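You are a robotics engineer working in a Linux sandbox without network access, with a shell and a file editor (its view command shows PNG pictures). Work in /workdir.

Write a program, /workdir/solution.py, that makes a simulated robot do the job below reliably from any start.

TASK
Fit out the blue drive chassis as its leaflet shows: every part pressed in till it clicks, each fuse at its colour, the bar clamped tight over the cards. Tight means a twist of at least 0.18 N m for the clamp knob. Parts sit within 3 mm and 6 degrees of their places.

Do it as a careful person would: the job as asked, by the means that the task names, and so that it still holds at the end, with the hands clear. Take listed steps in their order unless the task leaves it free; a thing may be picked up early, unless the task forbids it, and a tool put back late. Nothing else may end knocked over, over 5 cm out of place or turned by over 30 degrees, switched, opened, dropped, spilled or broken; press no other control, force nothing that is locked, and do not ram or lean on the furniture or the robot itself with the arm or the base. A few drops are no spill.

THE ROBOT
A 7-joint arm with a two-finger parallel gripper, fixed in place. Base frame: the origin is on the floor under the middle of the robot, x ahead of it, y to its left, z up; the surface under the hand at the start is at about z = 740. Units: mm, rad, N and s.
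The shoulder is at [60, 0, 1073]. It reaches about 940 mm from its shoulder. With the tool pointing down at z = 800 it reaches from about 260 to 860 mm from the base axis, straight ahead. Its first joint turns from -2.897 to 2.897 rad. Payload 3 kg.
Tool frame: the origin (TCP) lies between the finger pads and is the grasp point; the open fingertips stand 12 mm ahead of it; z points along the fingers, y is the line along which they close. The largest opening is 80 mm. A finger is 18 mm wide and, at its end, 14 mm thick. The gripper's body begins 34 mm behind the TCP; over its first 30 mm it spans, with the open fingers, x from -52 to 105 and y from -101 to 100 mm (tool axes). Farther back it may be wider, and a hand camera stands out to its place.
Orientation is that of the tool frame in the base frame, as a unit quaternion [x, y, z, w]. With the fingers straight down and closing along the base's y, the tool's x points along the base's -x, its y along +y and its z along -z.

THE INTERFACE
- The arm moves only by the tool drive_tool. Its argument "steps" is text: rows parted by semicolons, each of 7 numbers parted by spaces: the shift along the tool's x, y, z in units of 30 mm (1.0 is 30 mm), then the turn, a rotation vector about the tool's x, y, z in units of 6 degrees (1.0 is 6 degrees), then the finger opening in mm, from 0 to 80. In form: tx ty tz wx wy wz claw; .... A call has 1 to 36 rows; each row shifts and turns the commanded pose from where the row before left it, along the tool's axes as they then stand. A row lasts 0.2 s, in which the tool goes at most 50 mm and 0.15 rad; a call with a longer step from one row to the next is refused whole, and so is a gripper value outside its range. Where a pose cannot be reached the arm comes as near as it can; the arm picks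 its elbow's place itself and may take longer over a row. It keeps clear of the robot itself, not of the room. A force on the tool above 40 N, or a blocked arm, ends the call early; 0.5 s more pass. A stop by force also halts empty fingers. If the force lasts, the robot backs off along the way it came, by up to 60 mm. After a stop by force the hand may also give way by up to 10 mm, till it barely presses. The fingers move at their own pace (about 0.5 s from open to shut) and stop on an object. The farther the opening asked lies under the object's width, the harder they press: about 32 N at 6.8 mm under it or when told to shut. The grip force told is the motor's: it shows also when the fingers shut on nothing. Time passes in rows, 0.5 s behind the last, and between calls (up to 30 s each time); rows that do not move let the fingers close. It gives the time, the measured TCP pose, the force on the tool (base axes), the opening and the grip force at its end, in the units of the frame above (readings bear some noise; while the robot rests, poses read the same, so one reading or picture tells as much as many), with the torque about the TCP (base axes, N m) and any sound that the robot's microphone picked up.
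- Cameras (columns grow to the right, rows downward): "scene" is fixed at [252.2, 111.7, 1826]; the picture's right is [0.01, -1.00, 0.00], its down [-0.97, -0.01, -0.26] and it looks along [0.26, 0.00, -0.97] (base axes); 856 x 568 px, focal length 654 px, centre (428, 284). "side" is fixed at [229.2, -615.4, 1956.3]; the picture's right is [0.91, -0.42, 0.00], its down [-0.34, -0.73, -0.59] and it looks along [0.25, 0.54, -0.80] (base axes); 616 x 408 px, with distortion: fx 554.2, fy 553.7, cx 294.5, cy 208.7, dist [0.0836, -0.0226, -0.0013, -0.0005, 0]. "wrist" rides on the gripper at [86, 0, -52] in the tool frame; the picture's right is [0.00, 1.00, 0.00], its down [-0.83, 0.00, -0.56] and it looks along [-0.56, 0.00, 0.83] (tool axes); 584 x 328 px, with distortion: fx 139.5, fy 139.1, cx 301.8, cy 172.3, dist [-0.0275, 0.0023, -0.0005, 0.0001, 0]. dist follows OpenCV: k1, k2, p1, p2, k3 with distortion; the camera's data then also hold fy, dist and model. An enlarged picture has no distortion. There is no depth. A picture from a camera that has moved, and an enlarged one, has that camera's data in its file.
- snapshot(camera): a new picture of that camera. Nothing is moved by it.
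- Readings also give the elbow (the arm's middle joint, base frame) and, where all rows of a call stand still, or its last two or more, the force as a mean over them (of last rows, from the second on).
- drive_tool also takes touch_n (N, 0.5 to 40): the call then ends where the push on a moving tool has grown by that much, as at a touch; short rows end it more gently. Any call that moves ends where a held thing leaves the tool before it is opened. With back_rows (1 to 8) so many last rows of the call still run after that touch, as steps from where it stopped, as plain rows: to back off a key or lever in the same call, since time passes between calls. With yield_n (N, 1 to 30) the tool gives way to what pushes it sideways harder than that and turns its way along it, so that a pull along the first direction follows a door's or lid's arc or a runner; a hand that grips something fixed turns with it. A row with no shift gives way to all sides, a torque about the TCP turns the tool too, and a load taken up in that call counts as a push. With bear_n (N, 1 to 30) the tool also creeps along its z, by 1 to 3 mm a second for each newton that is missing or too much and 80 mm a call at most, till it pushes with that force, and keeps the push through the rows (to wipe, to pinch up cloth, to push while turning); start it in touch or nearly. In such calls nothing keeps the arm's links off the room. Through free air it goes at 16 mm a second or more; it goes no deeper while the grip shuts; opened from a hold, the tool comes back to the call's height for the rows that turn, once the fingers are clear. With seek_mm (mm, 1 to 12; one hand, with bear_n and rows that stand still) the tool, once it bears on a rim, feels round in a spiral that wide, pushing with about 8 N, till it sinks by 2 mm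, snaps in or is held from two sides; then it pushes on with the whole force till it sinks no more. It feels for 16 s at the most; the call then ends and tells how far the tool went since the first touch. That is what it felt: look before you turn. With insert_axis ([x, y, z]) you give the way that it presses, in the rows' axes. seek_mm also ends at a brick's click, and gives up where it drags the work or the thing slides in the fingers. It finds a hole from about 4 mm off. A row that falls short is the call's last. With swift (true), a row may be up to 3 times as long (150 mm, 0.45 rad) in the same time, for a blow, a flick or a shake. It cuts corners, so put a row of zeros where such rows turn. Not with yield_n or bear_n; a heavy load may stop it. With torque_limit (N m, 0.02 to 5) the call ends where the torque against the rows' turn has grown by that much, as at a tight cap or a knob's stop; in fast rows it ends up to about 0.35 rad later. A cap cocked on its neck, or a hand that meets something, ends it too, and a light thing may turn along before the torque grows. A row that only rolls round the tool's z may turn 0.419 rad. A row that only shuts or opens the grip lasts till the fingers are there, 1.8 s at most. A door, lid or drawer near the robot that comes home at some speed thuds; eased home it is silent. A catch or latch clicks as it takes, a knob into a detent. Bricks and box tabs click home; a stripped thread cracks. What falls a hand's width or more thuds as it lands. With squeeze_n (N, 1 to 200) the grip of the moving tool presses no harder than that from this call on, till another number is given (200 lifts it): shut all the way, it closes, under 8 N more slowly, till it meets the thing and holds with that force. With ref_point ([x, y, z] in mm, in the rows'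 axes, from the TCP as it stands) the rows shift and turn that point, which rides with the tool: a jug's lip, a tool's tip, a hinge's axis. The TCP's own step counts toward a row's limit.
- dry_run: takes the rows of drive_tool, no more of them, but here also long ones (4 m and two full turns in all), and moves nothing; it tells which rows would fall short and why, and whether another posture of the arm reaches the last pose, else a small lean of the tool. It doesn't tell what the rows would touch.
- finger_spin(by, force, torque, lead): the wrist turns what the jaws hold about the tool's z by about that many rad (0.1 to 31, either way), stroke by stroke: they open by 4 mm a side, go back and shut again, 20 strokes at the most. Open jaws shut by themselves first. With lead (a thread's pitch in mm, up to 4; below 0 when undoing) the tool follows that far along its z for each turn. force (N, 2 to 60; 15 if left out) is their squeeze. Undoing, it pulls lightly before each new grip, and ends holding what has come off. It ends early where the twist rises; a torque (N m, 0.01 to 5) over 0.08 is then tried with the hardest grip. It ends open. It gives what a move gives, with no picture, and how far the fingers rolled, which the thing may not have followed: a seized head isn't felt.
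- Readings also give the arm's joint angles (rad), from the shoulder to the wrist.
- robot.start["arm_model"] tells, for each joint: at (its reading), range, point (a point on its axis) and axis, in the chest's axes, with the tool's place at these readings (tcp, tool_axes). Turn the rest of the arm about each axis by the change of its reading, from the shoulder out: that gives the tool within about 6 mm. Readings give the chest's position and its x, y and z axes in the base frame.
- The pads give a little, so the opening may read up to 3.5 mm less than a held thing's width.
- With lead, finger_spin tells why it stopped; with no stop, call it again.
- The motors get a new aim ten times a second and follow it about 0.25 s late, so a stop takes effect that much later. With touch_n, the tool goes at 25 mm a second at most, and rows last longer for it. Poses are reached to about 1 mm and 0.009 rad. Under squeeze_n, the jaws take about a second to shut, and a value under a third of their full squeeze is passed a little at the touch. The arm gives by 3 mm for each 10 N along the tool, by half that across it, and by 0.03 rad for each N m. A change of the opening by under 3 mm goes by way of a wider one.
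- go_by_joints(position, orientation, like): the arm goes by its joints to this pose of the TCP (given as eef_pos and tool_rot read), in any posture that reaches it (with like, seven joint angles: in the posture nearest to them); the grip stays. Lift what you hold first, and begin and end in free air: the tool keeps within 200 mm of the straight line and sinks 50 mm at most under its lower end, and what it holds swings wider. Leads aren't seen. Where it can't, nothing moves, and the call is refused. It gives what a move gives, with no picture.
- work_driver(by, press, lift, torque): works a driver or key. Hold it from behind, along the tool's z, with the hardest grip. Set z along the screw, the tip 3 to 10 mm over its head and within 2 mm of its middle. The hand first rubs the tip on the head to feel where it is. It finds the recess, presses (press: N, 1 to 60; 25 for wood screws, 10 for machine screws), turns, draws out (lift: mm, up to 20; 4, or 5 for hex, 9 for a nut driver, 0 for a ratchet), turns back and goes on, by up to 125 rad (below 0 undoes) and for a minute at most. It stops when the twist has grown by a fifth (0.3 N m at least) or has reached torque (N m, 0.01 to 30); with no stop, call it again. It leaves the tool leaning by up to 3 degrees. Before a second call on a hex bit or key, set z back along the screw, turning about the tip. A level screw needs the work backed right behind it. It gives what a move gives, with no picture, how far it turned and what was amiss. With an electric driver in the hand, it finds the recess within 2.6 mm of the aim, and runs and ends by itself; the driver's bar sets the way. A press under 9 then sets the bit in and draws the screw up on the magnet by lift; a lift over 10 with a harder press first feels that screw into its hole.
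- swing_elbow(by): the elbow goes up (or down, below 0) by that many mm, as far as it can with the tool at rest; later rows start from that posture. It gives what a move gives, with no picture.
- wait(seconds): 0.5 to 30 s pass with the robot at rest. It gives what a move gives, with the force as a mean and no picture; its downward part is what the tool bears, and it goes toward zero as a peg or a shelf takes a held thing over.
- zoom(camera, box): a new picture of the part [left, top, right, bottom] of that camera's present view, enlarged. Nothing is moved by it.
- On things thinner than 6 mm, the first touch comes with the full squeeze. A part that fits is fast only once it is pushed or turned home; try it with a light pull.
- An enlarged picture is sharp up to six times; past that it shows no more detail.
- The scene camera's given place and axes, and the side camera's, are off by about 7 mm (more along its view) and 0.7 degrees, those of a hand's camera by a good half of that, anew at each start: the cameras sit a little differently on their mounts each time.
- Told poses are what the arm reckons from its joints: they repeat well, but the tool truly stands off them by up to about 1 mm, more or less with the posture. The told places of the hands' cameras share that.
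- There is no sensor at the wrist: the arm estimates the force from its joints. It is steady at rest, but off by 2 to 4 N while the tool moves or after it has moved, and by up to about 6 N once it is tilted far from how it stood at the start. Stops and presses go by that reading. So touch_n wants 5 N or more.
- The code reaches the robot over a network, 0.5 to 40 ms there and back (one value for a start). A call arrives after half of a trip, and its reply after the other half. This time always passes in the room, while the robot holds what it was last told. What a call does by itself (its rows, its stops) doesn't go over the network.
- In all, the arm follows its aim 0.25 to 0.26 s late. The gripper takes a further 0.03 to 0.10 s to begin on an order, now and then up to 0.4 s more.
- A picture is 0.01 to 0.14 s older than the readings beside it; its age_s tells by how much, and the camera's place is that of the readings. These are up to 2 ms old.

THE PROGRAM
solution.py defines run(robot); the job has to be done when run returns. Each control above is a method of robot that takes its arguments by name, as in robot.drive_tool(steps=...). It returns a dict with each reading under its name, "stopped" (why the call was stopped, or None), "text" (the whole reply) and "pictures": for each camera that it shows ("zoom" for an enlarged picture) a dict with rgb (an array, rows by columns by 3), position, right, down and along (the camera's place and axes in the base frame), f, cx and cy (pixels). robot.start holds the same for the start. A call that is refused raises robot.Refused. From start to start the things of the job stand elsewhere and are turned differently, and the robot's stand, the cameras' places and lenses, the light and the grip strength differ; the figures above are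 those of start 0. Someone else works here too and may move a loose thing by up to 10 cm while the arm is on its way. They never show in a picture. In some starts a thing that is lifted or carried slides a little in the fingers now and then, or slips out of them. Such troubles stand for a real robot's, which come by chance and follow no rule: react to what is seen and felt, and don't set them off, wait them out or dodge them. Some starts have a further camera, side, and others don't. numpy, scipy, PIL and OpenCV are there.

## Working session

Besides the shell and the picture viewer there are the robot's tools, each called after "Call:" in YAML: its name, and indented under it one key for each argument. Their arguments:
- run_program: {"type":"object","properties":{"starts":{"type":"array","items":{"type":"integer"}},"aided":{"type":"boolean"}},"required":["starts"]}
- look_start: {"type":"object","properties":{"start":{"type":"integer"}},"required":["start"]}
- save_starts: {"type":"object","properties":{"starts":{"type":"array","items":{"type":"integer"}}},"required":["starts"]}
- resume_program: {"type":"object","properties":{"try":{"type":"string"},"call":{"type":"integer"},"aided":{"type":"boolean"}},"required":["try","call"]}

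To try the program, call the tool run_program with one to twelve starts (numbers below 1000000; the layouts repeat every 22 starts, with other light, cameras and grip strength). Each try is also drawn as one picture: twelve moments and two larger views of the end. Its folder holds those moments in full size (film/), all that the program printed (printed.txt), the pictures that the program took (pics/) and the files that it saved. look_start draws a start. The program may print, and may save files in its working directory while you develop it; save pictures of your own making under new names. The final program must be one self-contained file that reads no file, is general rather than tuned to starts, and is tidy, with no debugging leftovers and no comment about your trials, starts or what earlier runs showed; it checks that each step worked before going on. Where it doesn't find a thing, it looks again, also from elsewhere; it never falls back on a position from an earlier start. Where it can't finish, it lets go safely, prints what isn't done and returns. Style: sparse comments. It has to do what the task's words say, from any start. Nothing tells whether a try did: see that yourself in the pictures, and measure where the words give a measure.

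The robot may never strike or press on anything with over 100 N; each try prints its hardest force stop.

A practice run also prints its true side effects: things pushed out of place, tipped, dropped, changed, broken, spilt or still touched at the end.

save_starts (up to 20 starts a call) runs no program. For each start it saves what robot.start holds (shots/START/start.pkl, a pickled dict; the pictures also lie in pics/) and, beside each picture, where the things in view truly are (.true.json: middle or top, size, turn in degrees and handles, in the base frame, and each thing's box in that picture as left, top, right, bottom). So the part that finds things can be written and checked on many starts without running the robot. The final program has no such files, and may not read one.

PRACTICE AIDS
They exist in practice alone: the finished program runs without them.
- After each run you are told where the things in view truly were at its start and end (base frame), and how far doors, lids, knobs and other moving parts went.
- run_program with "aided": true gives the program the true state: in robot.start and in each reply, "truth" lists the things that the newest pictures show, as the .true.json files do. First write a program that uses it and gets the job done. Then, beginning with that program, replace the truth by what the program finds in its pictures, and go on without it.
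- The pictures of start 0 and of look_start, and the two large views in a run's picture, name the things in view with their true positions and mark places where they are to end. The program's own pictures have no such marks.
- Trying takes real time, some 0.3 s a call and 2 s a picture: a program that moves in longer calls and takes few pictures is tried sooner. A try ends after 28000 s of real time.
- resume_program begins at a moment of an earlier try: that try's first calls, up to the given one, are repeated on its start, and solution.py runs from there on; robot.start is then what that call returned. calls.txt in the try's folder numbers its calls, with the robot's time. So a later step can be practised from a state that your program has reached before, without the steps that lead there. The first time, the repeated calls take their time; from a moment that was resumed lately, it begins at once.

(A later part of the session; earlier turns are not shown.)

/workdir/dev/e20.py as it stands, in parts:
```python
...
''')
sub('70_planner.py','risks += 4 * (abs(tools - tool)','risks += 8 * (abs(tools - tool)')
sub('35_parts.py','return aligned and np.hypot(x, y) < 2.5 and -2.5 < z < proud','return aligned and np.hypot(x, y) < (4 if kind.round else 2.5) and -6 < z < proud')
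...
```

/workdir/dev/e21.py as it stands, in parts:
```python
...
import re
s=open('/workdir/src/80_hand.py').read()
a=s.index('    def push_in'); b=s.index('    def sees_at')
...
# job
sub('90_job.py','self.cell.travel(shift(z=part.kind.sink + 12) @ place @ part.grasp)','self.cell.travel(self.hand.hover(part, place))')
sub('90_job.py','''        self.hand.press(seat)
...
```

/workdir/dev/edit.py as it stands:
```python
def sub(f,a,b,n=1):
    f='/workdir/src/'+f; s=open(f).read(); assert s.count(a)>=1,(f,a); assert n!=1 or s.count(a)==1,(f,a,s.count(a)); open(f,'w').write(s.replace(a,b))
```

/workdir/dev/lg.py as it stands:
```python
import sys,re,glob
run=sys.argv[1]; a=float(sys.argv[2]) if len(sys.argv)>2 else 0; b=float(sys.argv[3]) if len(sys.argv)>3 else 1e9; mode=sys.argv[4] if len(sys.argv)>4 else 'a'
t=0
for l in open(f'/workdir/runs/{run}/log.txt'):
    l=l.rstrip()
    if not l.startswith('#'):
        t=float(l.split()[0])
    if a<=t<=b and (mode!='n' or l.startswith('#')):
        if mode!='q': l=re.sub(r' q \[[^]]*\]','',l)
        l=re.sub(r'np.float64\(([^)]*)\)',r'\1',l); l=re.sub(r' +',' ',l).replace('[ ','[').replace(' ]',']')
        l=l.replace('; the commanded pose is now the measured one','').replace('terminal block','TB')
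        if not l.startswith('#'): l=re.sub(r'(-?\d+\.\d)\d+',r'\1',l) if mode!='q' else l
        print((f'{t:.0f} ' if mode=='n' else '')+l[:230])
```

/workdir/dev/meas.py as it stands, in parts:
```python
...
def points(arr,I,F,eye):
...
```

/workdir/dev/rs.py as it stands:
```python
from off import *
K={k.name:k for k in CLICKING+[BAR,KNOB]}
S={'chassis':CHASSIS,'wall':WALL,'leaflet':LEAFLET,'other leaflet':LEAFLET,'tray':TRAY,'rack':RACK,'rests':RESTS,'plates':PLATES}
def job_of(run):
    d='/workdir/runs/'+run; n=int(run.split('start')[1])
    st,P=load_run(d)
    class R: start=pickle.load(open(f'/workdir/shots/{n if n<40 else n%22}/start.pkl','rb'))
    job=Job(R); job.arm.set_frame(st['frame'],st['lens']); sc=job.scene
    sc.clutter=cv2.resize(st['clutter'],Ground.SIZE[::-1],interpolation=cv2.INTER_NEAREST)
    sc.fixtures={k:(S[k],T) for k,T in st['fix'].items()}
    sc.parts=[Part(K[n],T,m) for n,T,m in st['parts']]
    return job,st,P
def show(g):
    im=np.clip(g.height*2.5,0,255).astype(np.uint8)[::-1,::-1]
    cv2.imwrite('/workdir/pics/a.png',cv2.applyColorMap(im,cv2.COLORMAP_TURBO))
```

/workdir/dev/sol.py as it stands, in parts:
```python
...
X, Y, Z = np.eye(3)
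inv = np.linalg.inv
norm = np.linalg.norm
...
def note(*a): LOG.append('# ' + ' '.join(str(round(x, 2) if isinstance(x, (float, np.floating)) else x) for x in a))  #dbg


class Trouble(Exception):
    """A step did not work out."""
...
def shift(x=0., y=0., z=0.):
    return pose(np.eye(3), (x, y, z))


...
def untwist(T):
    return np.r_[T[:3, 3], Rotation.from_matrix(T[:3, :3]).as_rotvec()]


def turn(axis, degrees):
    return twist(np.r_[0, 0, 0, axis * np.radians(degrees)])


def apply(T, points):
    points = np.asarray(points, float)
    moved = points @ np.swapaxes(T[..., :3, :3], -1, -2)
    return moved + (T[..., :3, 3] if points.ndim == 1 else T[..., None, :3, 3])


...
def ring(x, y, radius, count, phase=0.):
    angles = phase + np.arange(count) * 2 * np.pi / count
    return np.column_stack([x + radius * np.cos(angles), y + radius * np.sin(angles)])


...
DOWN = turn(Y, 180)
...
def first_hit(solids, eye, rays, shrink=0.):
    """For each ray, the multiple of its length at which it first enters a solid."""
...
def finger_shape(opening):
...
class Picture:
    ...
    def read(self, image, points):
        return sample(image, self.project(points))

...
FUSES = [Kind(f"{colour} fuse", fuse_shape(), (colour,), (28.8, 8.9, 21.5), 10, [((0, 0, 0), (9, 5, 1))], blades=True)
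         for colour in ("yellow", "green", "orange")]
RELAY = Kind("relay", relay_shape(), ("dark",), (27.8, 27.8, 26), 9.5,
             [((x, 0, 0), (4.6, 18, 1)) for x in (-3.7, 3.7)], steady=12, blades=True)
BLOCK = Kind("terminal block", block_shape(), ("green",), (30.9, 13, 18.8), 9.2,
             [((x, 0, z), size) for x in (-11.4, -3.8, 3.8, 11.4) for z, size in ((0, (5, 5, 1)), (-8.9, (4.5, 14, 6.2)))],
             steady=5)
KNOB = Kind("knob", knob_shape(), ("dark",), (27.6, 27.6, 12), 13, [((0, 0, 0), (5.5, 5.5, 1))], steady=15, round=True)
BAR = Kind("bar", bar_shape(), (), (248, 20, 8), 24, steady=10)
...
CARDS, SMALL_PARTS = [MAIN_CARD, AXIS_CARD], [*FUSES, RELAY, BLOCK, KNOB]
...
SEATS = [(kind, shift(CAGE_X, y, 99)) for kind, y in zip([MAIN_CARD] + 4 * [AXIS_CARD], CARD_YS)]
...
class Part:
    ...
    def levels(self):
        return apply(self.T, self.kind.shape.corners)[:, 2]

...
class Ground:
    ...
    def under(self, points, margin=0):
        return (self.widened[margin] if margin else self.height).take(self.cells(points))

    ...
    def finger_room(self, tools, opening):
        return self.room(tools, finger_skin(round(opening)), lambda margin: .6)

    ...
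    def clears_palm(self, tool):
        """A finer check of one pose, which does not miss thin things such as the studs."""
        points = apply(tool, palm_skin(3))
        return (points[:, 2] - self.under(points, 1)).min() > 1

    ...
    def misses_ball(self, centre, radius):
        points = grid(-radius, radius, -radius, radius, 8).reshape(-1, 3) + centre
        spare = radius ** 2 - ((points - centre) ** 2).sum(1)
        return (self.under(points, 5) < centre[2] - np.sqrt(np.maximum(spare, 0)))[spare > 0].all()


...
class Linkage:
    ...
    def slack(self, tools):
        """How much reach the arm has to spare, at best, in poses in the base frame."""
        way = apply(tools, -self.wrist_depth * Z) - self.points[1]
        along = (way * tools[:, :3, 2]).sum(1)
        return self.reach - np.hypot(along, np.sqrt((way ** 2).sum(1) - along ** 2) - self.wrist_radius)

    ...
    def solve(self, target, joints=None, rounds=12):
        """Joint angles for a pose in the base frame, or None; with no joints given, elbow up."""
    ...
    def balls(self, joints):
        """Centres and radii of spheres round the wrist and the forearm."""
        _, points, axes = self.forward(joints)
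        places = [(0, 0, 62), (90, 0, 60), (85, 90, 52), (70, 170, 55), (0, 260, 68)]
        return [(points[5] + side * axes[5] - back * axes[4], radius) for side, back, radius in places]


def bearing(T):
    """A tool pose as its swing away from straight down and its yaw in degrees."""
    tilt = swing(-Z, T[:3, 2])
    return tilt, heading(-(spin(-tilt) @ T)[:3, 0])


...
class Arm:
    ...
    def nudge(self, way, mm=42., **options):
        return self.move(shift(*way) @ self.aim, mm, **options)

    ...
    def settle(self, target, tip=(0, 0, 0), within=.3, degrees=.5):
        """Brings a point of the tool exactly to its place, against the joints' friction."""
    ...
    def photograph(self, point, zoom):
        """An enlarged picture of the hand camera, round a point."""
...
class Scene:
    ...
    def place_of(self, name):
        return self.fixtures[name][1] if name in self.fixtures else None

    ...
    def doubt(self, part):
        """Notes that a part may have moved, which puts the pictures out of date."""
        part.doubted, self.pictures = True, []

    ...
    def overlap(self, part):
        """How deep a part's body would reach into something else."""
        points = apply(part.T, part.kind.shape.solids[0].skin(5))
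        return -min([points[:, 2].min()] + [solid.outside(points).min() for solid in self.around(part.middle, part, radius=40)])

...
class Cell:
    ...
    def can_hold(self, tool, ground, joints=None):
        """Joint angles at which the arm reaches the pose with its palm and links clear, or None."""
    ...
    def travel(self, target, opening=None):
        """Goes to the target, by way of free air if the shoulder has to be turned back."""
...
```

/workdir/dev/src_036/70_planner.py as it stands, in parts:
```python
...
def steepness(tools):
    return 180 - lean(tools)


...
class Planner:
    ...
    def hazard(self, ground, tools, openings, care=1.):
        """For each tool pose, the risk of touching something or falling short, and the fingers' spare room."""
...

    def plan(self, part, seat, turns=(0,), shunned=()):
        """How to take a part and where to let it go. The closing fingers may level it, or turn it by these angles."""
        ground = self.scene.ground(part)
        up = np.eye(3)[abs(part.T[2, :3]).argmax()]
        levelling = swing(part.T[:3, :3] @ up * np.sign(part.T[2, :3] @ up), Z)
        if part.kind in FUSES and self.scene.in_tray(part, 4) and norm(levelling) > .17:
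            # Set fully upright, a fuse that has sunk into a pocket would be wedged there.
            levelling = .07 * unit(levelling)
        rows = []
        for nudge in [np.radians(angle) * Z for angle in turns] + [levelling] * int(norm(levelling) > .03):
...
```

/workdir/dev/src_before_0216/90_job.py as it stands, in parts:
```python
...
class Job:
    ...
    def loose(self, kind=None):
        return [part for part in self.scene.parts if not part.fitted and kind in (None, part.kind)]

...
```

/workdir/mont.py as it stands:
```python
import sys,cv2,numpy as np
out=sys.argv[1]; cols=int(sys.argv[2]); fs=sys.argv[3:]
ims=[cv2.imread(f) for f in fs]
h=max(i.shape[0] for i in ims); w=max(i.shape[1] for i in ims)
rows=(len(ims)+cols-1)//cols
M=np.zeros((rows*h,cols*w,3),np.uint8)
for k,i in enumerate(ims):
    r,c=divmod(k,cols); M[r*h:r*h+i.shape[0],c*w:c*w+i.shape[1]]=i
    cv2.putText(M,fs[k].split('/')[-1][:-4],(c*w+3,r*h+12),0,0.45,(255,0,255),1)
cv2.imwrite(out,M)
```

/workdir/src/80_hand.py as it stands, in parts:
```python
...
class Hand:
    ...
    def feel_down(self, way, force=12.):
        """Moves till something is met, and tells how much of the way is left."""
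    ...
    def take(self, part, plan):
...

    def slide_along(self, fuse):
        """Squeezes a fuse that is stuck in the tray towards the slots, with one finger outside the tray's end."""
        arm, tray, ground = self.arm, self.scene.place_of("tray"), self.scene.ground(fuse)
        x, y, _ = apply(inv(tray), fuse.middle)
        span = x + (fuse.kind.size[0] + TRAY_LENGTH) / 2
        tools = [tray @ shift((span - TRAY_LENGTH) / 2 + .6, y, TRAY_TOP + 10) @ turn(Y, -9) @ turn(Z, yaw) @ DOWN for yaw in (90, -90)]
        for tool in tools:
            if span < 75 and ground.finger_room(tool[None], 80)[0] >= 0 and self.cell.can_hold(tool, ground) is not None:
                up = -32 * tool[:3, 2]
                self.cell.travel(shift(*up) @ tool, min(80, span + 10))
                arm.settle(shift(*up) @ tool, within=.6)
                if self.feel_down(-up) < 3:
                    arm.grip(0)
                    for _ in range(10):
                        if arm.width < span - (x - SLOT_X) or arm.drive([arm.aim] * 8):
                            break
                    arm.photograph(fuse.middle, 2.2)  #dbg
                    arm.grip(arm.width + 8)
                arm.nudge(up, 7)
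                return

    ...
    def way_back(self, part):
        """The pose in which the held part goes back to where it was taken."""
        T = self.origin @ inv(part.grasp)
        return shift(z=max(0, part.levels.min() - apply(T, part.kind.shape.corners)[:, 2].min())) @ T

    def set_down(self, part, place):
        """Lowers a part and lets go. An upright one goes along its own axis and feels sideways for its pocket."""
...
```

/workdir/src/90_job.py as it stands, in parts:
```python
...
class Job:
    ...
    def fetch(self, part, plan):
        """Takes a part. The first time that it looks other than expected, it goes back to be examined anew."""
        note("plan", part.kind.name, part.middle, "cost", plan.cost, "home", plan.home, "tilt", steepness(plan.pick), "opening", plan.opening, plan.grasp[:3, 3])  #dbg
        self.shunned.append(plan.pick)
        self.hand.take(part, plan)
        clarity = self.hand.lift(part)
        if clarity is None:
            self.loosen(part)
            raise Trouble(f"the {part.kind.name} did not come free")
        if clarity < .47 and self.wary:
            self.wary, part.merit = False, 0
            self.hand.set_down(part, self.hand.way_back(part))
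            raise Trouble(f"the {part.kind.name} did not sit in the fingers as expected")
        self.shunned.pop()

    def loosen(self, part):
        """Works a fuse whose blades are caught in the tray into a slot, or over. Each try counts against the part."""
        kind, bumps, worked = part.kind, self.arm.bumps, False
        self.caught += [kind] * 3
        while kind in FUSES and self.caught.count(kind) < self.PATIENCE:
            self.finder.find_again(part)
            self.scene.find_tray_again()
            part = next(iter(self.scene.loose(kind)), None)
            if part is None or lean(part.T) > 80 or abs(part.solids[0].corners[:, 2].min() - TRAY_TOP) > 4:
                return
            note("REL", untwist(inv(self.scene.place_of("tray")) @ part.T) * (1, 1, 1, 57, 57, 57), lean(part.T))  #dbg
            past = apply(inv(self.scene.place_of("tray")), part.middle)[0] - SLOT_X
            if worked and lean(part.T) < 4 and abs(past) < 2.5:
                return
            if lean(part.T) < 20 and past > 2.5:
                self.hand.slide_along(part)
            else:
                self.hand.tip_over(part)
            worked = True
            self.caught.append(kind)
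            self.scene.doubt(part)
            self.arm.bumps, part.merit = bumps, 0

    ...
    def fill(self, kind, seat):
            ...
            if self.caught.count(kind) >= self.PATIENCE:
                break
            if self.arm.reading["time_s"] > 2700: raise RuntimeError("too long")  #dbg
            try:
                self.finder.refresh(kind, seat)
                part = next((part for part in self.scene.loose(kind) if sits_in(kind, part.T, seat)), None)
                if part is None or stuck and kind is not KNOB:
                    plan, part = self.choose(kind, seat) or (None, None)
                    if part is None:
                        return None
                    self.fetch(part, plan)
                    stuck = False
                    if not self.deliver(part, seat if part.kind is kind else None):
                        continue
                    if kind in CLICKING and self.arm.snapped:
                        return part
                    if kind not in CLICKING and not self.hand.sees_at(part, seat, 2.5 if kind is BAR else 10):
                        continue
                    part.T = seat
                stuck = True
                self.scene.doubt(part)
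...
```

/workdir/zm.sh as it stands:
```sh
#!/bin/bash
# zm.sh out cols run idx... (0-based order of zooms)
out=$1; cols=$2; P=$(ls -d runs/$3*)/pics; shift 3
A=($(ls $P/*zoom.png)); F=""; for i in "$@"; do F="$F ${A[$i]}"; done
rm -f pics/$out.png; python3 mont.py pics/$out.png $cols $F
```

```bash
cd /workdir; cat src/10_geometry.py | sed -n 1,213p
```

```text
"""Fits out the drive chassis: cards, fuses, relays, terminal blocks, bar and knobs.

Lengths are in mm. Poses are 4x4 matrices in the chassis frame (origin on the table under
its middle, x to its back, y to its left). A part's origin is the middle of its top face.
"""
from contextlib import suppress
from dataclasses import dataclass
from functools import cached_property, lru_cache, partial
from itertools import islice, product, takewhile

import cv2
import numpy as np
from scipy import ndimage
from scipy.spatial.transform import Rotation
import pickle, time, traceback, resource  #dbg

X, Y, Z = np.eye(3)
inv = np.linalg.inv
norm = np.linalg.norm
np.set_printoptions(precision=2, suppress=True, linewidth=170)  #dbg
LOG, SHOTS, INHAND = [], [], []  #dbg
def note(*a): LOG.append('# ' + ' '.join(str(round(x, 2) if isinstance(x, (float, np.floating)) else x) for x in a))  #dbg


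class Trouble(Exception):
    """A step did not work out."""


# ---------------------------------------------------------------- geometry

def pose(R, p):
    R = np.asarray(R, float)
    T = np.zeros(R.shape[:-2] + (4, 4))
    T[..., :3, :3], T[..., :3, 3], T[..., 3, 3] = R, p, 1
    return T


def shift(x=0., y=0., z=0.):
    return pose(np.eye(3), (x, y, z))


def twist(v):
    v = np.asarray(v, float)
    return pose(Rotation.from_rotvec(v[..., 3:]).as_matrix(), v[..., :3])


def untwist(T):
    return np.r_[T[:3, 3], Rotation.from_matrix(T[:3, :3]).as_rotvec()]


def turn(axis, degrees):
    return twist(np.r_[0, 0, 0, axis * np.radians(degrees)])


def apply(T, points):
    points = np.asarray(points, float)
    moved = points @ np.swapaxes(T[..., :3, :3], -1, -2)
    return moved + (T[..., :3, 3] if points.ndim == 1 else T[..., None, :3, 3])


def unit(v):
    return v / (norm(v, axis=-1, keepdims=True) + 1e-12)


def swing(a, b):
    """The shortest rotation vector from direction a to direction b."""
    axis = np.cross(a, b)
    return unit(axis) * np.arctan2(norm(axis), a @ b)


def spin(rotvec):
    return twist(np.r_[0, 0, 0, rotvec])


def wrap(angle):
    return (angle + np.pi) % (2 * np.pi) - np.pi


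def heading(v):
    return np.degrees(np.arctan2(v[1], v[0]))


def lean(T):
    return np.degrees(np.arccos(np.clip(T[..., 2, 2], -1, 1)))


def ring(x, y, radius, count, phase=0.):
    angles = phase + np.arange(count) * 2 * np.pi / count
    return np.column_stack([x + radius * np.cos(angles), y + radius * np.sin(angles)])


def oblong(x, y, dx, dy):
    return np.array([(-1, -1), (1, -1), (1, 1), (-1, 1)]) * (dx / 2, dy / 2) + (x, y)


DOWN = turn(Y, 180)


@dataclass
class Solid:
    """A convex prism: normals @ p <= offsets. The corners are two rings, low then high."""
    normals: np.ndarray
    offsets: np.ndarray
    corners: np.ndarray

    def placed(self, T):
        normals = self.normals @ T[:3, :3].T
        return Solid(normals, self.offsets + normals @ T[:3, 3], apply(T, self.corners))

    def outside(self, points):
        return (points @ self.normals.T - self.offsets).max(-1)

    def skin(self, step):
        """Points all over the surface, edges included."""
        low, high = np.split(self.corners, 2)
        n = len(low)
        quads = [(low[i], low[i - 1], high[i], high[i - 1]) for i in range(n)]
        quads += [(r[i], r[i + 1], r[-i - 1], r[-i - 2]) for r in (low, high) for i in range((n - 1) // 2)]
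        points = []
        for a, b, c, d in quads:
            s = np.linspace(0, 1, int(max(norm(b - a), norm(d - c)) / step) + 2)[:, None, None]
            t = np.linspace(0, 1, int(max(norm(c - a), norm(d - b)) / step) + 2)[None, :, None]
            points.append(((a + s * (b - a)) * (1 - t) + (c + s * (d - c)) * t).reshape(-1, 3))
        return np.unique(np.concatenate(points).round(1), axis=0)


def first_hit(solids, eye, rays, shrink=0.):
    """For each ray, the multiple of its length at which it first enters a solid."""
    reach = np.full(len(rays), np.inf)
    directions = unit(rays)
    for solid in solids:
        middle = solid.corners.mean(0)
        radius, distance = norm(solid.corners - middle, axis=1).max(), norm(middle - eye)
        bound = np.sqrt(distance ** 2 - radius ** 2) if distance > radius else -np.inf
        near = np.flatnonzero(directions @ (middle - eye) >= bound)
        if len(near):
            rate = solid.normals @ rays[near].T + 1e-12
            t = (solid.offsets - shrink - solid.normals @ eye)[:, None] / rate
            enter, leave = np.where(rate < 0, t, 0).max(0), np.where(rate > 0, t, np.inf).min(0)
            reach[near] = np.minimum(reach[near], np.where(enter < leave, enter, np.inf))
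    return reach


class Shape:
    """Convex solids together with the edges and marks that a camera sees of them."""

    def __init__(self, step=1.5):
        self.solids, self.lines, self.step = [], [], step

    def prism(self, outline, low, high, axis=2, edges="top side bottom", bevel=0., solid=True):
        outline = np.array(outline, float)
        order = np.argsort([(axis + 1) % 3, (axis + 2) % 3, axis])

        def lift(flat, level):
            return np.column_stack([flat, np.full(len(flat), level)])[:, order]

        out = unit((np.roll(outline, -1, 0) - outline)[:, ::-1] * (1, -1))
        out *= np.sign(((outline - outline.mean(0)) * out).sum(1))[:, None]
        sides, up = lift(out, 0), np.eye(3)[axis]
        lower, upper = lift(outline, low), lift(outline, high)
        if solid:
            offsets = np.r_[(sides * lower).sum(1), high, -low]
            self.solids.append(Solid(np.vstack([sides, up, -up]), offsets, np.vstack([lower, upper])))
        for i, side in enumerate(sides):
            j = (i + 1) % len(sides)
            choice = {"top": (upper[i], upper[j], side, up, bevel),
                      "bottom": (lower[i], lower[j], side, -up, bevel),
                      "side": (lower[i], upper[i], sides[i - 1], side, bevel),
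                      "foot": (lower[i], lower[j], side, side, 0)}
            self.lines += [choice[name] for name in edges.split()]

    def box(self, x, y, dx, dy, low, high, **options):
        self.prism(oblong(x, y, dx, dy), low, high, **options)

    def mark(self, points, normal, closed=True):
        points = np.array(points, float)
        for i in range(0 if closed else 1, len(points)):
            self.lines.append((points[i - 1], points[i], normal, normal, 0))

    def print_on_top(self, outline, level):
        self.mark([(x, y, level) for x, y in outline], Z)

    def placed(self, T):
        return [solid.placed(T) for solid in self.solids]

    @cached_property
    def corners(self):
        return np.concatenate([solid.corners for solid in self.solids])

    @cached_property
    def samples(self):
        rows = []
        for a, b, first, second, bevel in self.lines:
            length = norm(b - a)
            count, spare = max(1, round((length - 1.5) / self.step)), min(.75 / length, .3)
            for t in spare + (1 - 2 * spare) * (np.arange(count) + .5) / count:
                rows.append((a + t * (b - a), (b - a) / length, first, second, [bevel]))
        return [np.array(column, float) for column in zip(*rows)]

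    def edges_from(self, eye):
        """Points on the edges that face the eye, and their directions."""
        points, along, first, second, bevel = self.samples
        sight = unit(eye - points)
        a, b = (first * sight).sum(1), (second * sight).sum(1)
        ridge = first + second
        rim = unit(np.cross(along, sight))
        rim *= np.sign((rim * ridge).sum(1))[:, None]
        bulge = np.where((a * b < 0)[:, None], rim, unit(ridge))
        points = points + bevel * (bulge - 2 * ridge / (ridge ** 2).sum(1)[:, None])
        facing = np.maximum(a, b) > .08
        return points[facing], along[facing]
```

```bash
cd /workdir; python3 - <<'E'
import sys; sys.path.insert(0,'dev')
from edit import sub
sub('70_planner.py','''    def plan(self, part, seat, turns=(0,), shunned=()):
''','''    def drag(self, part, seat):
        """For a part that cannot be gripped: the pose of shut fingers on its top, and the way to draw it to where it can."""
        ground, start, middle, floor = self.scene.ground(part), part.T, part.middle, part.levels.min()
        top = middle + (50 - first_hit(part.solids, middle + 50 * Z, -Z[None])[0]) * Z
        tools = np.array([shift(*top) @ turn(Z, way) @ turn(Y, tilt) @ shift(-14 if yaw % 180 else -9, 0, 12) @ turn(Z, yaw) @ DOWN
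                          for way, tilt, yaw in product(range(0, 360, 30), (5, 20, 35, 50, 62), range(0, 360, 90))])
        options = []
        for length, (x, y) in product((30, 55, 90), ring(0, 0, 1, 12)):
            way = length * np.array([x, y, 0])
            part.T = shift(*way) @ start
            if ground.under(middle + np.linspace(.3, 1, 12)[:, None] * way, 8).max() > floor + 2 or self.scene.overlap(part) > 2:
                continue
            courses = np.array([shift(*share * way) @ tools for share in np.linspace(0, 1, 5)])
            risks = np.max([self.hazard(ground, poses, np.zeros(len(tools)))[0] for poses in courses], 0) + (steepness(tools) / 35) ** 2
            usable = (i for i in np.argsort(risks)[:30] if risks[i] < 30
                      and all(self.cell.can_hold(tool, ground) is not None for tool in (*courses[::2, i], shift(z=15) @ tools[i])))
            i = next(usable, None)
            plan = i is not None and self.plan(part, seat, (0, -20, 20))
            options += [(plan.cost + risks[i] + .1 * length, tools[i], way)] if plan else []
        part.T = start
        return min(options, key=lambda option: option[0])[1:] if options else None

    def plan(self, part, seat, turns=(0,), shunned=()):
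''')
sub('80_hand.py','''    def slide_along(self, fuse):
''','''    def drag(self, part, tool, way):
        """Presses lightly on a part with shut fingers and draws it along."""
        arm = self.arm
        self.cell.travel(shift(z=15) @ tool, 0)
        arm.settle(shift(z=15) @ tool, within=.6)
        self.scene.doubt(part)
        part.merit = 0
        if self.feel_down(-20 * Z, 7) > 0:
            arm.move(shift(z=(arm.tool - arm.aim)[2, 3] - 2) @ arm.aim)
            start = arm.aim
            arm.nudge(way, 5, touch_n=20)
            arm.photograph(apply(arm.tool, 12 * Z), 2.2)  #dbg
            part.T = shift(*(arm.aim - start)[:3, 3]) @ part.T
        arm.nudge(20 * Z, 7)

    def slide_along(self, fuse):
''')
sub('90_job.py','''        """Takes a part. The first time that it looks other than expected, it goes back to be examined anew."""
''','''        """Takes a part. The first time that it looks other than expected, it is set down to be examined anew."""
''')
sub('90_job.py','''        self.shunned.append(plan.pick)
        self.hand.take(part, plan)
''','''        self.shunned.append(plan.pick)
        handy = self.planner.hazard(self.scene.ground(part), plan.pick[None], np.array([plan.span + 3]))[0][0] < 1
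        self.hand.take(part, plan)
''')
sub('90_job.py','''            self.hand.set_down(part, self.hand.way_back(part))
            raise Trouble(f"the {part.kind.name} did not sit''','''            if handy:
                self.hand.set_down(part, self.hand.way_back(part))
            raise Trouble(f"the {part.kind.name} did not sit''')
sub('90_job.py','''    def loosen(self, part):
''','''    def draw_out(self, kind, seat):
        """Drags a part that cannot be gripped to a better place; tells whether there was a way to."""
        for part in self.scene.loose(kind) if kind in SMALL_PARTS else []:
            move = self.planner.drag(part, seat)
            note("drag", part.kind.name, part.middle, move and (steepness(move[0]), move[1]))  #dbg
            if move:
                self.hand.drag(part, *move)
                return True
        return False

    def loosen(self, part):
''')
sub('90_job.py','''                    if part is None:
                        return None
''','''                    if part is None:
                        if self.draw_out(kind, seat):
                            continue
                        return None
''')
E
./build.sh dev
cat > dev/t68.py <<'E'
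from rs import *
import time
job,st,P=job_of('037_start68'); sc=job.scene
for i,(k,T) in enumerate(SEATS):
    for p in sc.parts:
        if p.kind is k and norm((p.T-T)[:3,3])<2: p.fitted=True
for part,i in ((sc.loose(FUSES[2])[0],7),(sc.loose(BLOCK)[0],13)):
    t=time.time(); m=job.planner.drag(part,SEATS[i][1]); print(m and (m[0].round(2),steepness(m[0]),m[1]),time.time()-t)
sc.parts=[p for p in sc.parts if p.kind not in (BAR,KNOB,RELAY)]
m=job.planner.drag(sc.loose(FUSES[2])[0],SEATS[7][1]); print(m and (m[0].round(2),steepness(m[0]),m[1]),time.time()-t)
E
cd dev; python3 t68.py; tail -3 ../runs/037_start68/calls.txt | cut -c1-200
```

```text
2619 solution.py
None 1.954157829284668
None 0.2397301197052002
None 1.8018741607666016
712 1206.2 s drive_tool
713 1206.2 s zoom
714 1209.5 s drive_tool
```

```bash
cd /workdir; cat > dev/t68b.py <<'E'
from rs import *
import time
job,st,P=job_of('037_start68'); sc=job.scene; self=job.planner
for i,(k,T) in enumerate(SEATS):
    for p in sc.parts:
        if p.kind is k and norm((p.T-T)[:3,3])<2: p.fitted=True
print(untwist(job.arm.frame))
for part,i in ((sc.loose(FUSES[2])[0],7),(sc.loose(BLOCK)[0],13)):
        seat=SEATS[i][1]
        ground, start, middle, floor = self.scene.ground(part), part.T, part.middle, part.levels.min()
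        top = middle + (50 - first_hit(part.solids, middle + 50 * Z, -Z[None])[0]) * Z
        print(top,floor)
        tools = np.array([shift(*top) @ turn(Z, way) @ turn(Y, tilt) @ shift(-14 if yaw % 180 else -9, 0, 12) @ turn(Z, yaw) @ DOWN
                          for way, tilt, yaw in product(range(0, 360, 30), (5, 20, 35, 50, 62), range(0, 360, 90))])
        r,room=self.hazard(ground, tools, np.zeros(len(tools))); sl=job.arm.linkage.slack(job.arm.frame@tools)
        print(np.isfinite(r).sum(),(room>=0).sum(),(sl>3).sum(), (ground.finger_room(tools,0)>=0).sum(), sl.max())
        for length, (x, y) in product((30, 55, 90), ring(0, 0, 1, 12)):
            way = length * np.array([x, y, 0])
            part.T = shift(*way) @ start
            u=ground.under(middle + np.linspace(.3, 1, 12)[:, None] * way, 8).max()
            if u<floor+2: print(way.round(),u,self.scene.overlap(part))
        part.T=start
show(ground)
E
cd dev; python3 t68b.py
```

```text
[707.91 275.42 740.33   0.     0.     0.  ]
[-24.33  58.66  21.11] 11.123971863920737
2 52 188 60 181.51199501085125
[15. 26.  0.] 12.41 1.2261375620771524
[ 0. 30.  0.] 12.41 1.2261375620771524
[ -0. -30.   0.] 12.41 1.6839429122238698
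[28. 48.  0.] 12.41 1.2261375620771524
[ 0. 55.  0.] 12.41 1.2261375620771524
[ -0. -55.   0.] 12.41 1.2261375620771524
[45. 78.  0.] 12.41 1.3157153874802532
[ -0. -90.   0.] 12.41 1.2261375620771524
[ 239.86 -258.03   27.92] -0.15604488464079935
0 24 24 240 12.603258917219705
[30.  0.  0.] 0.0 -9.024760300069236
[26. 15.  0.] 0.0 -9.024760300069236
[15. 26.  0.] 0.0 -6.784527933473612
[ 0. 30.  0.] 0.0 -2.7807224609257446
[-15.  26.   0.] 0.0 -6.815387402902644
[-26.  15.   0.] 0.0 -9.024760300069236
[-30.   0.   0.] 0.0 -9.024760300069236
[-26. -15.   0.] 0.0 -9.024760300069236
[-15. -26.   0.] 0.0 -9.024760300069236
[ -0. -30.   0.] 0.0 -9.024760300069236
[ 15. -26.   0.] 0.0 -9.024760300069236
[ 26. -15.   0.] 0.0 -9.024760300069236
[55.  0.  0.] 0.0 0.5668735593228575
[48. 27.  0.] 0.0 -5.231724806237651
[-48.  27.   0.] 0.0 -5.329716782638144
[-55.   0.   0.] 0.0 -9.024760300069236
[-48. -27.   0.] 0.0 -9.024760300069236
[-28. -48.   0.] 0.0 -9.024760300069236
[ -0. -55.   0.] 0.0 -9.024760300069236
[ 28. -48.   0.] 0.0 -9.024760300069236
[ 48. -28.   0.] 0.0 -6.8017292325330345
[-90.   0.   0.] 0.0 -9.024760300069236
[-78. -45.   0.] 0.0 -9.024760300069236
[-45. -78.   0.] 0.0 -9.024760300069236
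[ -0. -90.   0.] 0.0 -9.024760300069236
[ 45. -78.   0.] 0.0 -9.024760300069236
```

View /workdir/pics/a.png

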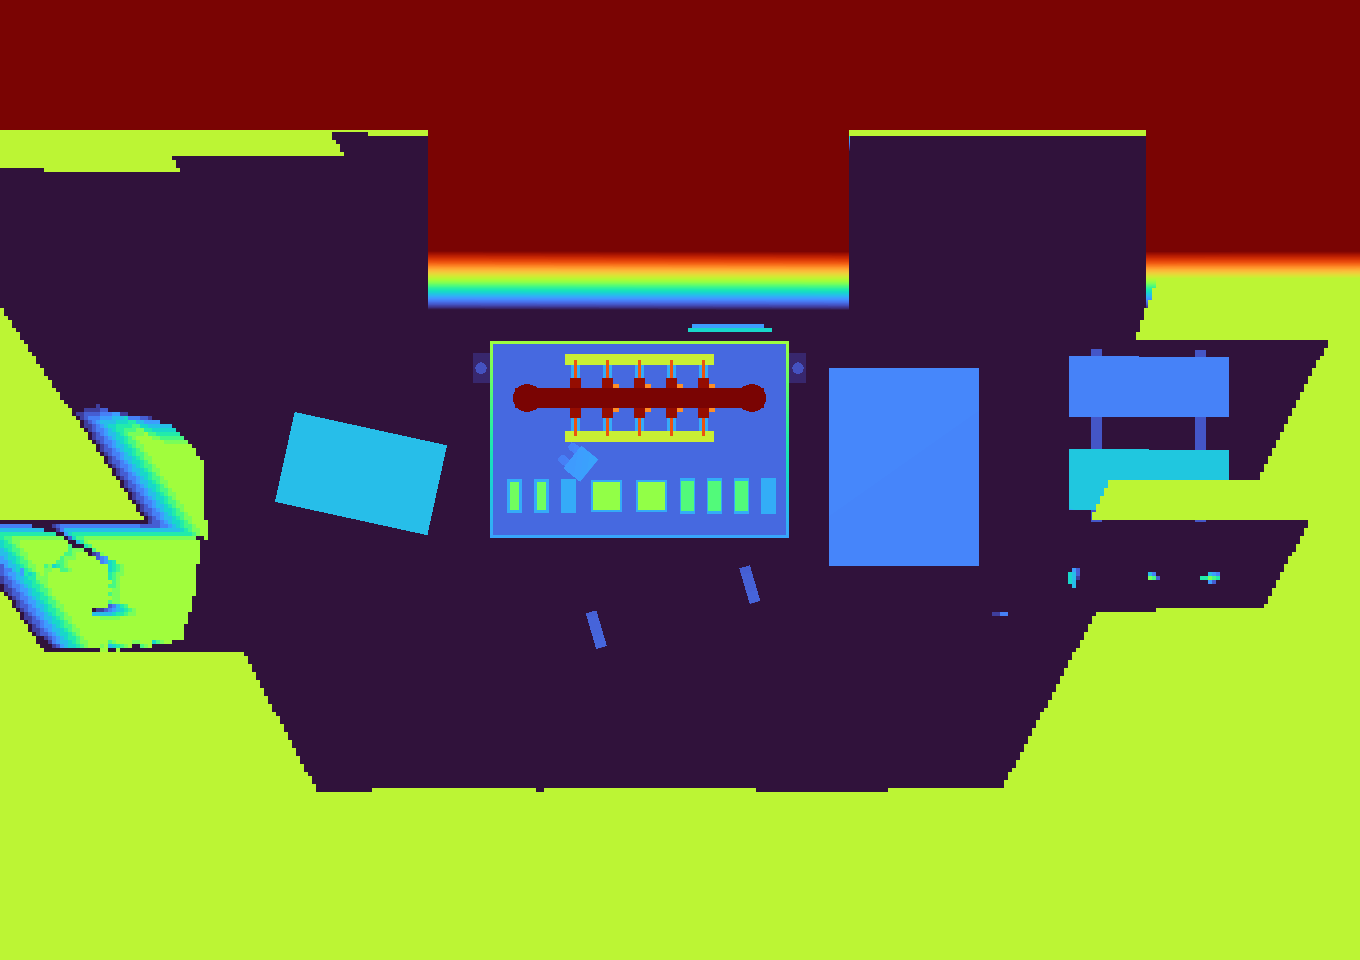

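```bash
cd /workdir; python3 - <<'E'
import re
f='/workdir/src/70_planner.py'; s=open(f).read()
a=s.index('    def drag(self'); b=s.index('    def plan(self, part, seat')
s=s[:a]+'''    def touches(self, part, ground):
        """The best poses in which the shut fingers' lowest edge or corner rests on a part's top."""
        top = part.middle + (50 - first_hit(part.solids, part.middle + 50 * Z, -Z[None])[0]) * Z
        tools = np.array([turn(Z, way) @ turn(Y, tilt) @ turn(Z, yaw) @ DOWN
                          for way, tilt, yaw in product(range(0, 360, 15), range(5, 66, 5), range(0, 360, 15))])
        tips = apply(tools, finger_shape(0).corners)
        lowest = tips[..., 2:] < tips[..., 2:].min(1, keepdims=True) + .1
        tools[:, :3, 3] = top - (tips * lowest).sum(1) / lowest.sum(1)
        risks = self.hazard(ground, tools, np.zeros(len(tools)))[0] + (steepness(tools) / 35) ** 2
        return tools[np.argsort(risks)[:min(400, np.isfinite(risks).sum())]]

    def drag(self, part, seat):
        """For a part that cannot be gripped: a touch on its top, and the way to draw it to where it can."""
        ground, start, middle, floor = self.scene.ground(part), part.T, part.middle, part.levels.min()
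        tools, options = self.touches(part, ground), []
        for length, (x, y) in product((30, 55, 90) if len(tools) else (), ring(0, 0, 1, 12)):
            way = length * np.array([x, y, 0])
            part.T = shift(*way) @ start
            if ground.under(middle + np.linspace(.3, 1, 12)[:, None] * way, 8).max() > floor + 3 or self.scene.overlap(part) > 3:
                continue
            courses = np.array([shift(*share * way) @ tools for share in np.linspace(0, 1, 5)])
            risks = np.max([self.hazard(ground, poses, np.zeros(len(tools)))[0] for poses in courses], 0) + (steepness(tools) / 35) ** 2
            usable = (i for i in np.argsort(risks)[:30] if np.isfinite(risks[i])
                      and all(self.cell.can_hold(tool, ground) is not None for tool in (*courses[::2, i], shift(z=12) @ tools[i])))
            i = next(usable, None)
            plan = i is not None and self.plan(part, seat, (0, -20, 20))
            note("drag option", way, i is not None and risks[i], plan and plan.cost)  #dbg
            options += [(plan.cost + risks[i] + .1 * length, tools[i], way)] if plan else []
        part.T = start
        return min(options, key=lambda option: option[0])[1:] if options else None

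'''+s[b:]
open(f,'w').write(s)
E
sed -i 's/self.cell.travel(shift(z=15) @ tool, 0)/self.cell.travel(shift(z=12) @ tool, 0)/; s/arm.settle(shift(z=15) @ tool, within=.6)/arm.settle(shift(z=12) @ tool, within=.6)/; s/if self.feel_down(-20 \* Z, 7) > 0:/if self.feel_down(-17 * Z, 7) > .8:/' src/80_hand.py
./build.sh dev; cd dev; echo 'print("\n".join(LOG))' >> t68.py; python3 t68.py
```

```text
2628 solution.py
None 1.9340243339538574
None 0.47254443168640137
(array([[  0.78,   0.06,   0.62, -25.56],
       [ -0.06,  -0.98,   0.17,  69.92],
       [  0.62,  -0.17,  -0.77,  38.22],
       [  0.  ,   0.  ,   0.  ,   1.  ]]), np.float64(39.99999999999997), array([15.  , 25.98,  0.  ])) 2.611118793487549
# drag option [15.   25.98  0.  ] False False
# drag option [ 0. 30.  0.] 1.41 None
# drag option [ -0. -30.   0.] 1.41 None
# drag option [27.5  47.63  0.  ] False False
# drag option [ 0. 55.  0.] 1.41 None
# drag option [ -0. -55.   0.] 1.41 None
# drag option [45.   77.94  0.  ] False False
# drag option [ -0. -90.   0.] 1.41 None
# drag option [30.  0.  0.] False False
# drag option [25.98 15.    0.  ] False False
# drag option [15.   25.98  0.  ] False False
# drag option [ 0. 30.  0.] False False
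# drag option [-15.    25.98   0.  ] False False
# drag option [-25.98  15.     0.  ] False False
# drag option [-30.   0.   0.] False False
# drag option [-25.98 -15.     0.  ] False False
# drag option [-15.   -25.98   0.  ] False False
# drag option [ -0. -30.   0.] False False
# drag option [ 15.   -25.98   0.  ] False False
# drag option [ 25.98 -15.     0.  ] False False
# drag option [55.  0.  0.] False False
# drag option [47.63 27.5   0.  ] False False
# drag option [-47.63  27.5    0.  ] False False
# drag option [-55.   0.   0.] False False
# drag option [-47.63 -27.5    0.  ] False False
# drag option [-27.5  -47.63   0.  ] False False
# drag option [ -0. -55.   0.] False False
# drag option [ 27.5  -47.63   0.  ] False False
# drag option [ 47.63 -27.5    0.  ] False False
# drag option [-90.   0.   0.] False False
# drag option [-77.94 -45.     0.  ] False False
# drag option [-45.   -77.94   0.  ] False False
# drag option [ -0. -90.   0.] False False
# drag option [ 45.   -77.94   0.  ] False False
# drag option [15.   25.98  0.  ] 9.51 44.9
# drag option [ 0. 30.  0.] 1.23 None
# drag option [ -0. -30.   0.] 1.01 None
# drag option [27.5  47.63  0.  ] False False
# drag option [ 0. 55.  0.] 1.41 None
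# drag option [ -0. -55.   0.] 1.01 None
# drag option [45.   77.94  0.  ] False False
# drag option [ -0. -90.   0.] 1.01 None
```

```bash
cd /workdir; cat > dev/t68c.py <<'E'
from rs import *
job,st,P=job_of('037_start68'); sc=job.scene; self=job.planner; L=job.arm.linkage
part=sc.loose(BLOCK)[-1]; print(part.middle)
g=sc.ground(part); tools=self.touches(part,g); print(len(tools), L.low, L.high, L.reach, L.points[1])
r,room=self.hazard(g,tools,np.zeros(len(tools)))
for t,a in list(zip(tools,r))[:20]:
    q=L.solve(job.arm.frame@t); back=inv(job.arm.frame)
    print(np.degrees(bearing(t)[0][:2]).round(),round(bearing(t)[1]),round(a,1),L.slack(job.arm.frame@t[None]).round(),g.clears_palm(t),q, q is not None and [g.misses_ball(apply(back,c),rr) for c,rr in L.balls(q)])
print(sc.place_of('leaflet')[:3,3], sc.place_of('other leaflet')[:3,3])
E
cd dev; python3 t68c.py; python3 lg.py 037_start68 673 700 q | cut -c1-250; cd ..; ./zm.sh a 3 037_start68 98 99 101
```

```text
[ 239.86 -258.03   18.52]
2 [-2.86 -1.73 -2.86  0.1  -2.86 -0.58 -3.65] [2.86 1.73 2.86 3.04 2.86 3.12 2.08] 719.2525266145851 [  59.9    0.  1073. ]
[ 46. -46.] -150 3.0 [6.] True None False
[ 42. -42.] -150 4.3 [5.] True None False
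[129.52   0.67   0.17] [ 129.31 -717.22   -0.  ]
673.2 [-56.7 -75.08 69.29] tilt [0.32 -0.02] yaw 0.2 err [-0.2 -0.19 -0.31] F [-0.9, -0.6, 0.6] Tz -0.13 w 0.0 27.2 q [0.599, 0.635, -0.278, 1.915, 0.288, 0.628, 0.129]
# DONE TB 99.57
# plan TB [231.16 -262.76 18.7] cost 33.41 home False tilt 40.02 opening 38.66 [-15.92 0. 3.35]
676.5 [-57.23 -75.04 160.29] tilt [0.32 -0.13] yaw 0.2 err [-0.73 -0.15 0.15] F [-2.7, 0.3, 0.6] Tz 0.08 w 0.0 27.2 q [0.632, 0.459, -0.325, 1.929, 0.208, 0.784, 0.182]
680.6 [219.68 -271.8 59.46] tilt [26.46 -30.31] yaw 41.3 err [0.53 1.43 -0.68] F [0.0, 0.6, -0.6] Tz -0.19 w 39.0 0.1 q [-0.127, 1.34, 0.187, 0.778, 0.586, 0.62, -1.269]
# sight 98 TB [-0.86 -1.35 -0.14 -0.36 0.28 0.65] 228 0.84
681.5 [218.48 -273.5 45.56] tilt [26.49 -29.57] yaw 41.9 err [-0.23 1.33 -0.57] F [0.2, 0.9, 0.0] Tz 0.1 w 39.0 0.0 q [-0.124, 1.388, 0.183, 0.723, 0.574, 0.639, -1.267]
682.3 [219.58 -274.5 46.56] tilt [26.45 -29.73] yaw 42.0 err [0.73 1.13 0.09] F [1.2, 1.1, -0.4] Tz -0.08 w 39.0 0.1 q [-0.124, 1.396, 0.182, 0.705, 0.571, 0.646, -1.262]
683.0 [218.77 -275.5 46.16] tilt [26.4 -29.75] yaw 41.8 err [0.44 0.33 -0.05] F [1.1, 1.2, 1.0] Tz -0.03 w 39.0 0.0 q [-0.127, 1.389, 0.183, 0.717, 0.572, 0.642, -1.267]
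684.1 [218.98 -275.31 31.56] tilt [26.45 -29.73] yaw 42.0 err [0.63 0.54 0.05] F [0.9, 1.5, -2.5] Tz -0.07 w 39.0 0.1 q [-0.12, 1.452, 0.183, 0.639, 0.562, 0.656, -1.258]
685.2 [218.88 -275.31 31.86] tilt [26.78 -29.51] yaw 42.5 err [0.53 0.54 0.35] F [1.0, 0.5, 1.1] Tz 0.01 w 11.8 36.6 q [-0.122, 1.459, 0.185, 0.625, 0.559, 0.668, -1.264]
686.6 [218.17 -275.7 52.06] tilt [26.64 -29.45] yaw 42.5 err [-0.18 0.15 -0.65] F [1.0, 0.1, -0.7] Tz -0.01 w 11.8 36.3 q [-0.133, 1.368, 0.188, 0.742, 0.571, 0.646, -1.274]
687.5 [218.27 -275.4 52.16] tilt [26.78 -29.51] yaw 42.5 err [-0.08 0.45 -0.55] F [1.5, -0.1, -1.2] Tz 0.01 w 11.8 36.0 q [-0.133, 1.368, 0.188, 0.74, 0.571, 0.644, -1.274]
# in hand 99 TB [1.11 0.01 1.36 0.02 0.09 -0.01] merit 0.3 moved 1.81
689.1 [218.47 -275.3 45.06] tilt [26.68 -29.56] yaw 42.5 err [0.15 0.39 -0.03] F [1.0, -2.0, -0.2] Tz 0.08 w 11.8 35.8 q [-0.129, 1.398, 0.188, 0.705, 0.565, 0.649, -1.272]
689.8 [219.28 -274.5 44.96] tilt [26.64 -29.45] yaw 42.5 err [0.35 0.71 -0.13] F [-0.6, 0.4, -0.3] Tz -0.1 w 11.8 36.2 q [-0.126, 1.405, 0.187, 0.691, 0.562, 0.656, -1.265]
690.5 [219.38 -274.7 45.26] tilt [26.78 -29.51] yaw 42.5 err [0.65 0.9 0.06] F [-1.4, 1.1, -1.5] Tz -0.15 w 11.8 35.6 q [-0.127, 1.405, 0.187, 0.691, 0.562, 0.656, -1.265]
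691.2 [218.77 -275.5 45.36] tilt [26.66 -29.59] yaw 42.3 err [0.31 0.41 0.26] F [-0.7, 2.1, -1.4] Tz -0.21 w 11.8 36.3 q [-0.129, 1.396, 0.188, 0.705, 0.565, 0.651, -1.271]
692.3 [218.68 -275.51 33.76] tilt [26.68 -29.56] yaw 42.5 err [0.26 0.5 0.66] F [1.2, 1.4, -1.3] Tz -0.07 w 11.8 35.9 q [-0.124, 1.45, 0.188, 0.637, 0.555, 0.665, -1.264]
693.4 [218.48 -275.31 33.06] tilt [26.68 -29.56] yaw 42.5 err [0.07 0.7 -0.04] F [-0.4, 0.2, -0.8] Tz -0.04 w 23.8 0.0 q [-0.124, 1.45, 0.188, 0.639, 0.555, 0.663, -1.264]
694.8 [218.97 -276. 51.26] tilt [26.68 -29.56] yaw 42.5 err [0.61 -0.05 -0.11] F [-0.7, -0.5, -1.9] Tz -0.15 w 23.8 0.0 q [-0.133, 1.379, 0.19, 0.724, 0.564, 0.649, -1.271]
# TROUBLE the TB did not sit in the fingers as expected
695.6 [217.86 -275.38 88.96] tilt [26.73 -29.45] yaw 42.3 err [-0.5 0.57 -2.41] F [1.9, -0.7, -0.2] Tz -0.02 w 23.8 0.0 q [-0.145, 1.257, 0.192, 0.855, 0.569, 0.641, -1.265]
```

View /workdir/runs/037_start68/pics/000_side.png

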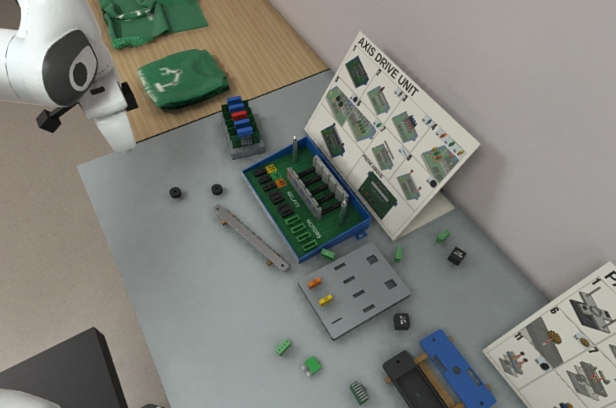

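View /workdir/pics/a.png

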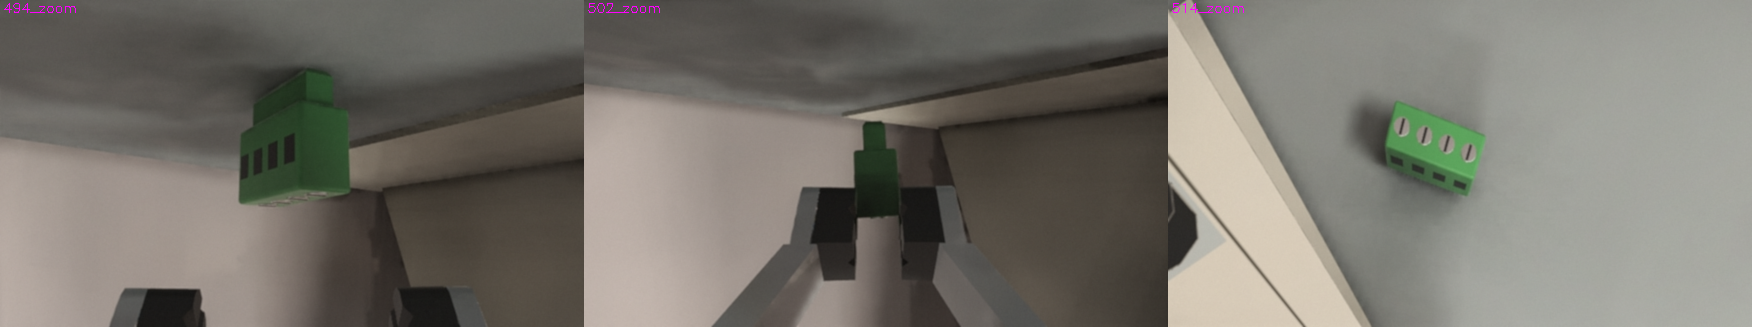

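```bash
cd /workdir; python3 - <<'E'
import sys; sys.path.insert(0,'dev')
from edit import sub
sub('70_planner.py','product((30, 55, 90) if len(tools) else (), ring(0, 0, 1, 12))','product((20, 35, 55, 90) if len(tools) else (), ring(0, 0, 1, 36))')
sub('70_planner.py','''            if ground.under(middle + np.linspace(.3, 1, 12)[:, None] * way, 8).max() > floor + 3 or self.scene.overlap(part) > 3:
                continue
''','''            blocked = ground.under(middle + np.linspace(.3, 1, 12)[:, None] * way, 12).max() > floor + 3
            if blocked or self.scene.overlap(part) > 3 or len(options) > 20:
                continue
''')
sub('70_planner.py','self.plan(part, seat, (0, -20, 20))','self.plan(part, seat, (0, -30, -15, 15, 30))')
E
./build.sh dev; cd dev;  python3 t68.py | grep -v "False False"
```

```text
2629 solution.py
(array([[ -0.91,   0.  ,   0.42, -21.24],
       [  0.  ,   1.  ,  -0.  ,  58.66],
       [ -0.42,   0.  ,  -0.91,  35.79],
       [  0.  ,   0.  ,   0.  ,   1.  ]]), np.float64(24.99999999999997), array([ 0., 20.,  0.])) 5.273080587387085
None 1.1814286708831787
(array([[  0.92,  -0.27,   0.3 , -23.46],
       [ -0.23,  -0.96,  -0.17,  45.23],
       [  0.33,   0.09,  -0.94,  36.6 ],
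       [  0.  ,   0.  ,   0.  ,   1.  ]]), np.float64(20.0), array([ 0., 20.,  0.])) 8.27938461303711
# drag option [ 3.47 19.7   0.  ] 2.91 51.23
# drag option [ 0. 20.  0.] 1.41 47.23
# drag option [ -0. -20.   0.] 1.41 None
# drag option [  3.47 -19.7    0.  ] 2.91 None
# drag option [ 6.08 34.47  0.  ] 5.93 53.33
# drag option [ -0. -35.   0.] 1.41 None
# drag option [  6.08 -34.47   0.  ] 8.93 None
# drag option [ 9.55 54.16  0.  ] 5.93 None
# drag option [ 0. 55.  0.] 1.41 None
# drag option [ -0. -55.   0.] 1.41 None
# drag option [ -0. -90.   0.] 1.41 None
# drag option [ 6.84 18.79  0.  ] 5.4 45.91
# drag option [ 3.47 19.7   0.  ] 2.43 46.7
# drag option [ 0. 20.  0.] 1.23 47.23
# drag option [ -0. -20.   0.] 1.01 None
# drag option [  3.47 -19.7    0.  ] 2.51 None
# drag option [  6.84 -18.79   0.  ] 8.31 None
# drag option [11.97 32.89  0.  ] 5.13 43.8
# drag option [ 6.08 34.47  0.  ] 2.43 45.7
# drag option [ -0. -35.   0.] 1.01 None
# drag option [  6.08 -34.47   0.  ] 6.2 None
# drag option [18.81 51.68  0.  ] 4.2 None
# drag option [ 9.55 54.16  0.  ] 2.21 None
# drag option [ 0. 55.  0.] 1.41 None
# drag option [ -0. -55.   0.] 1.01 None
# drag option [ -0. -90.   0.] 1.01 None
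```

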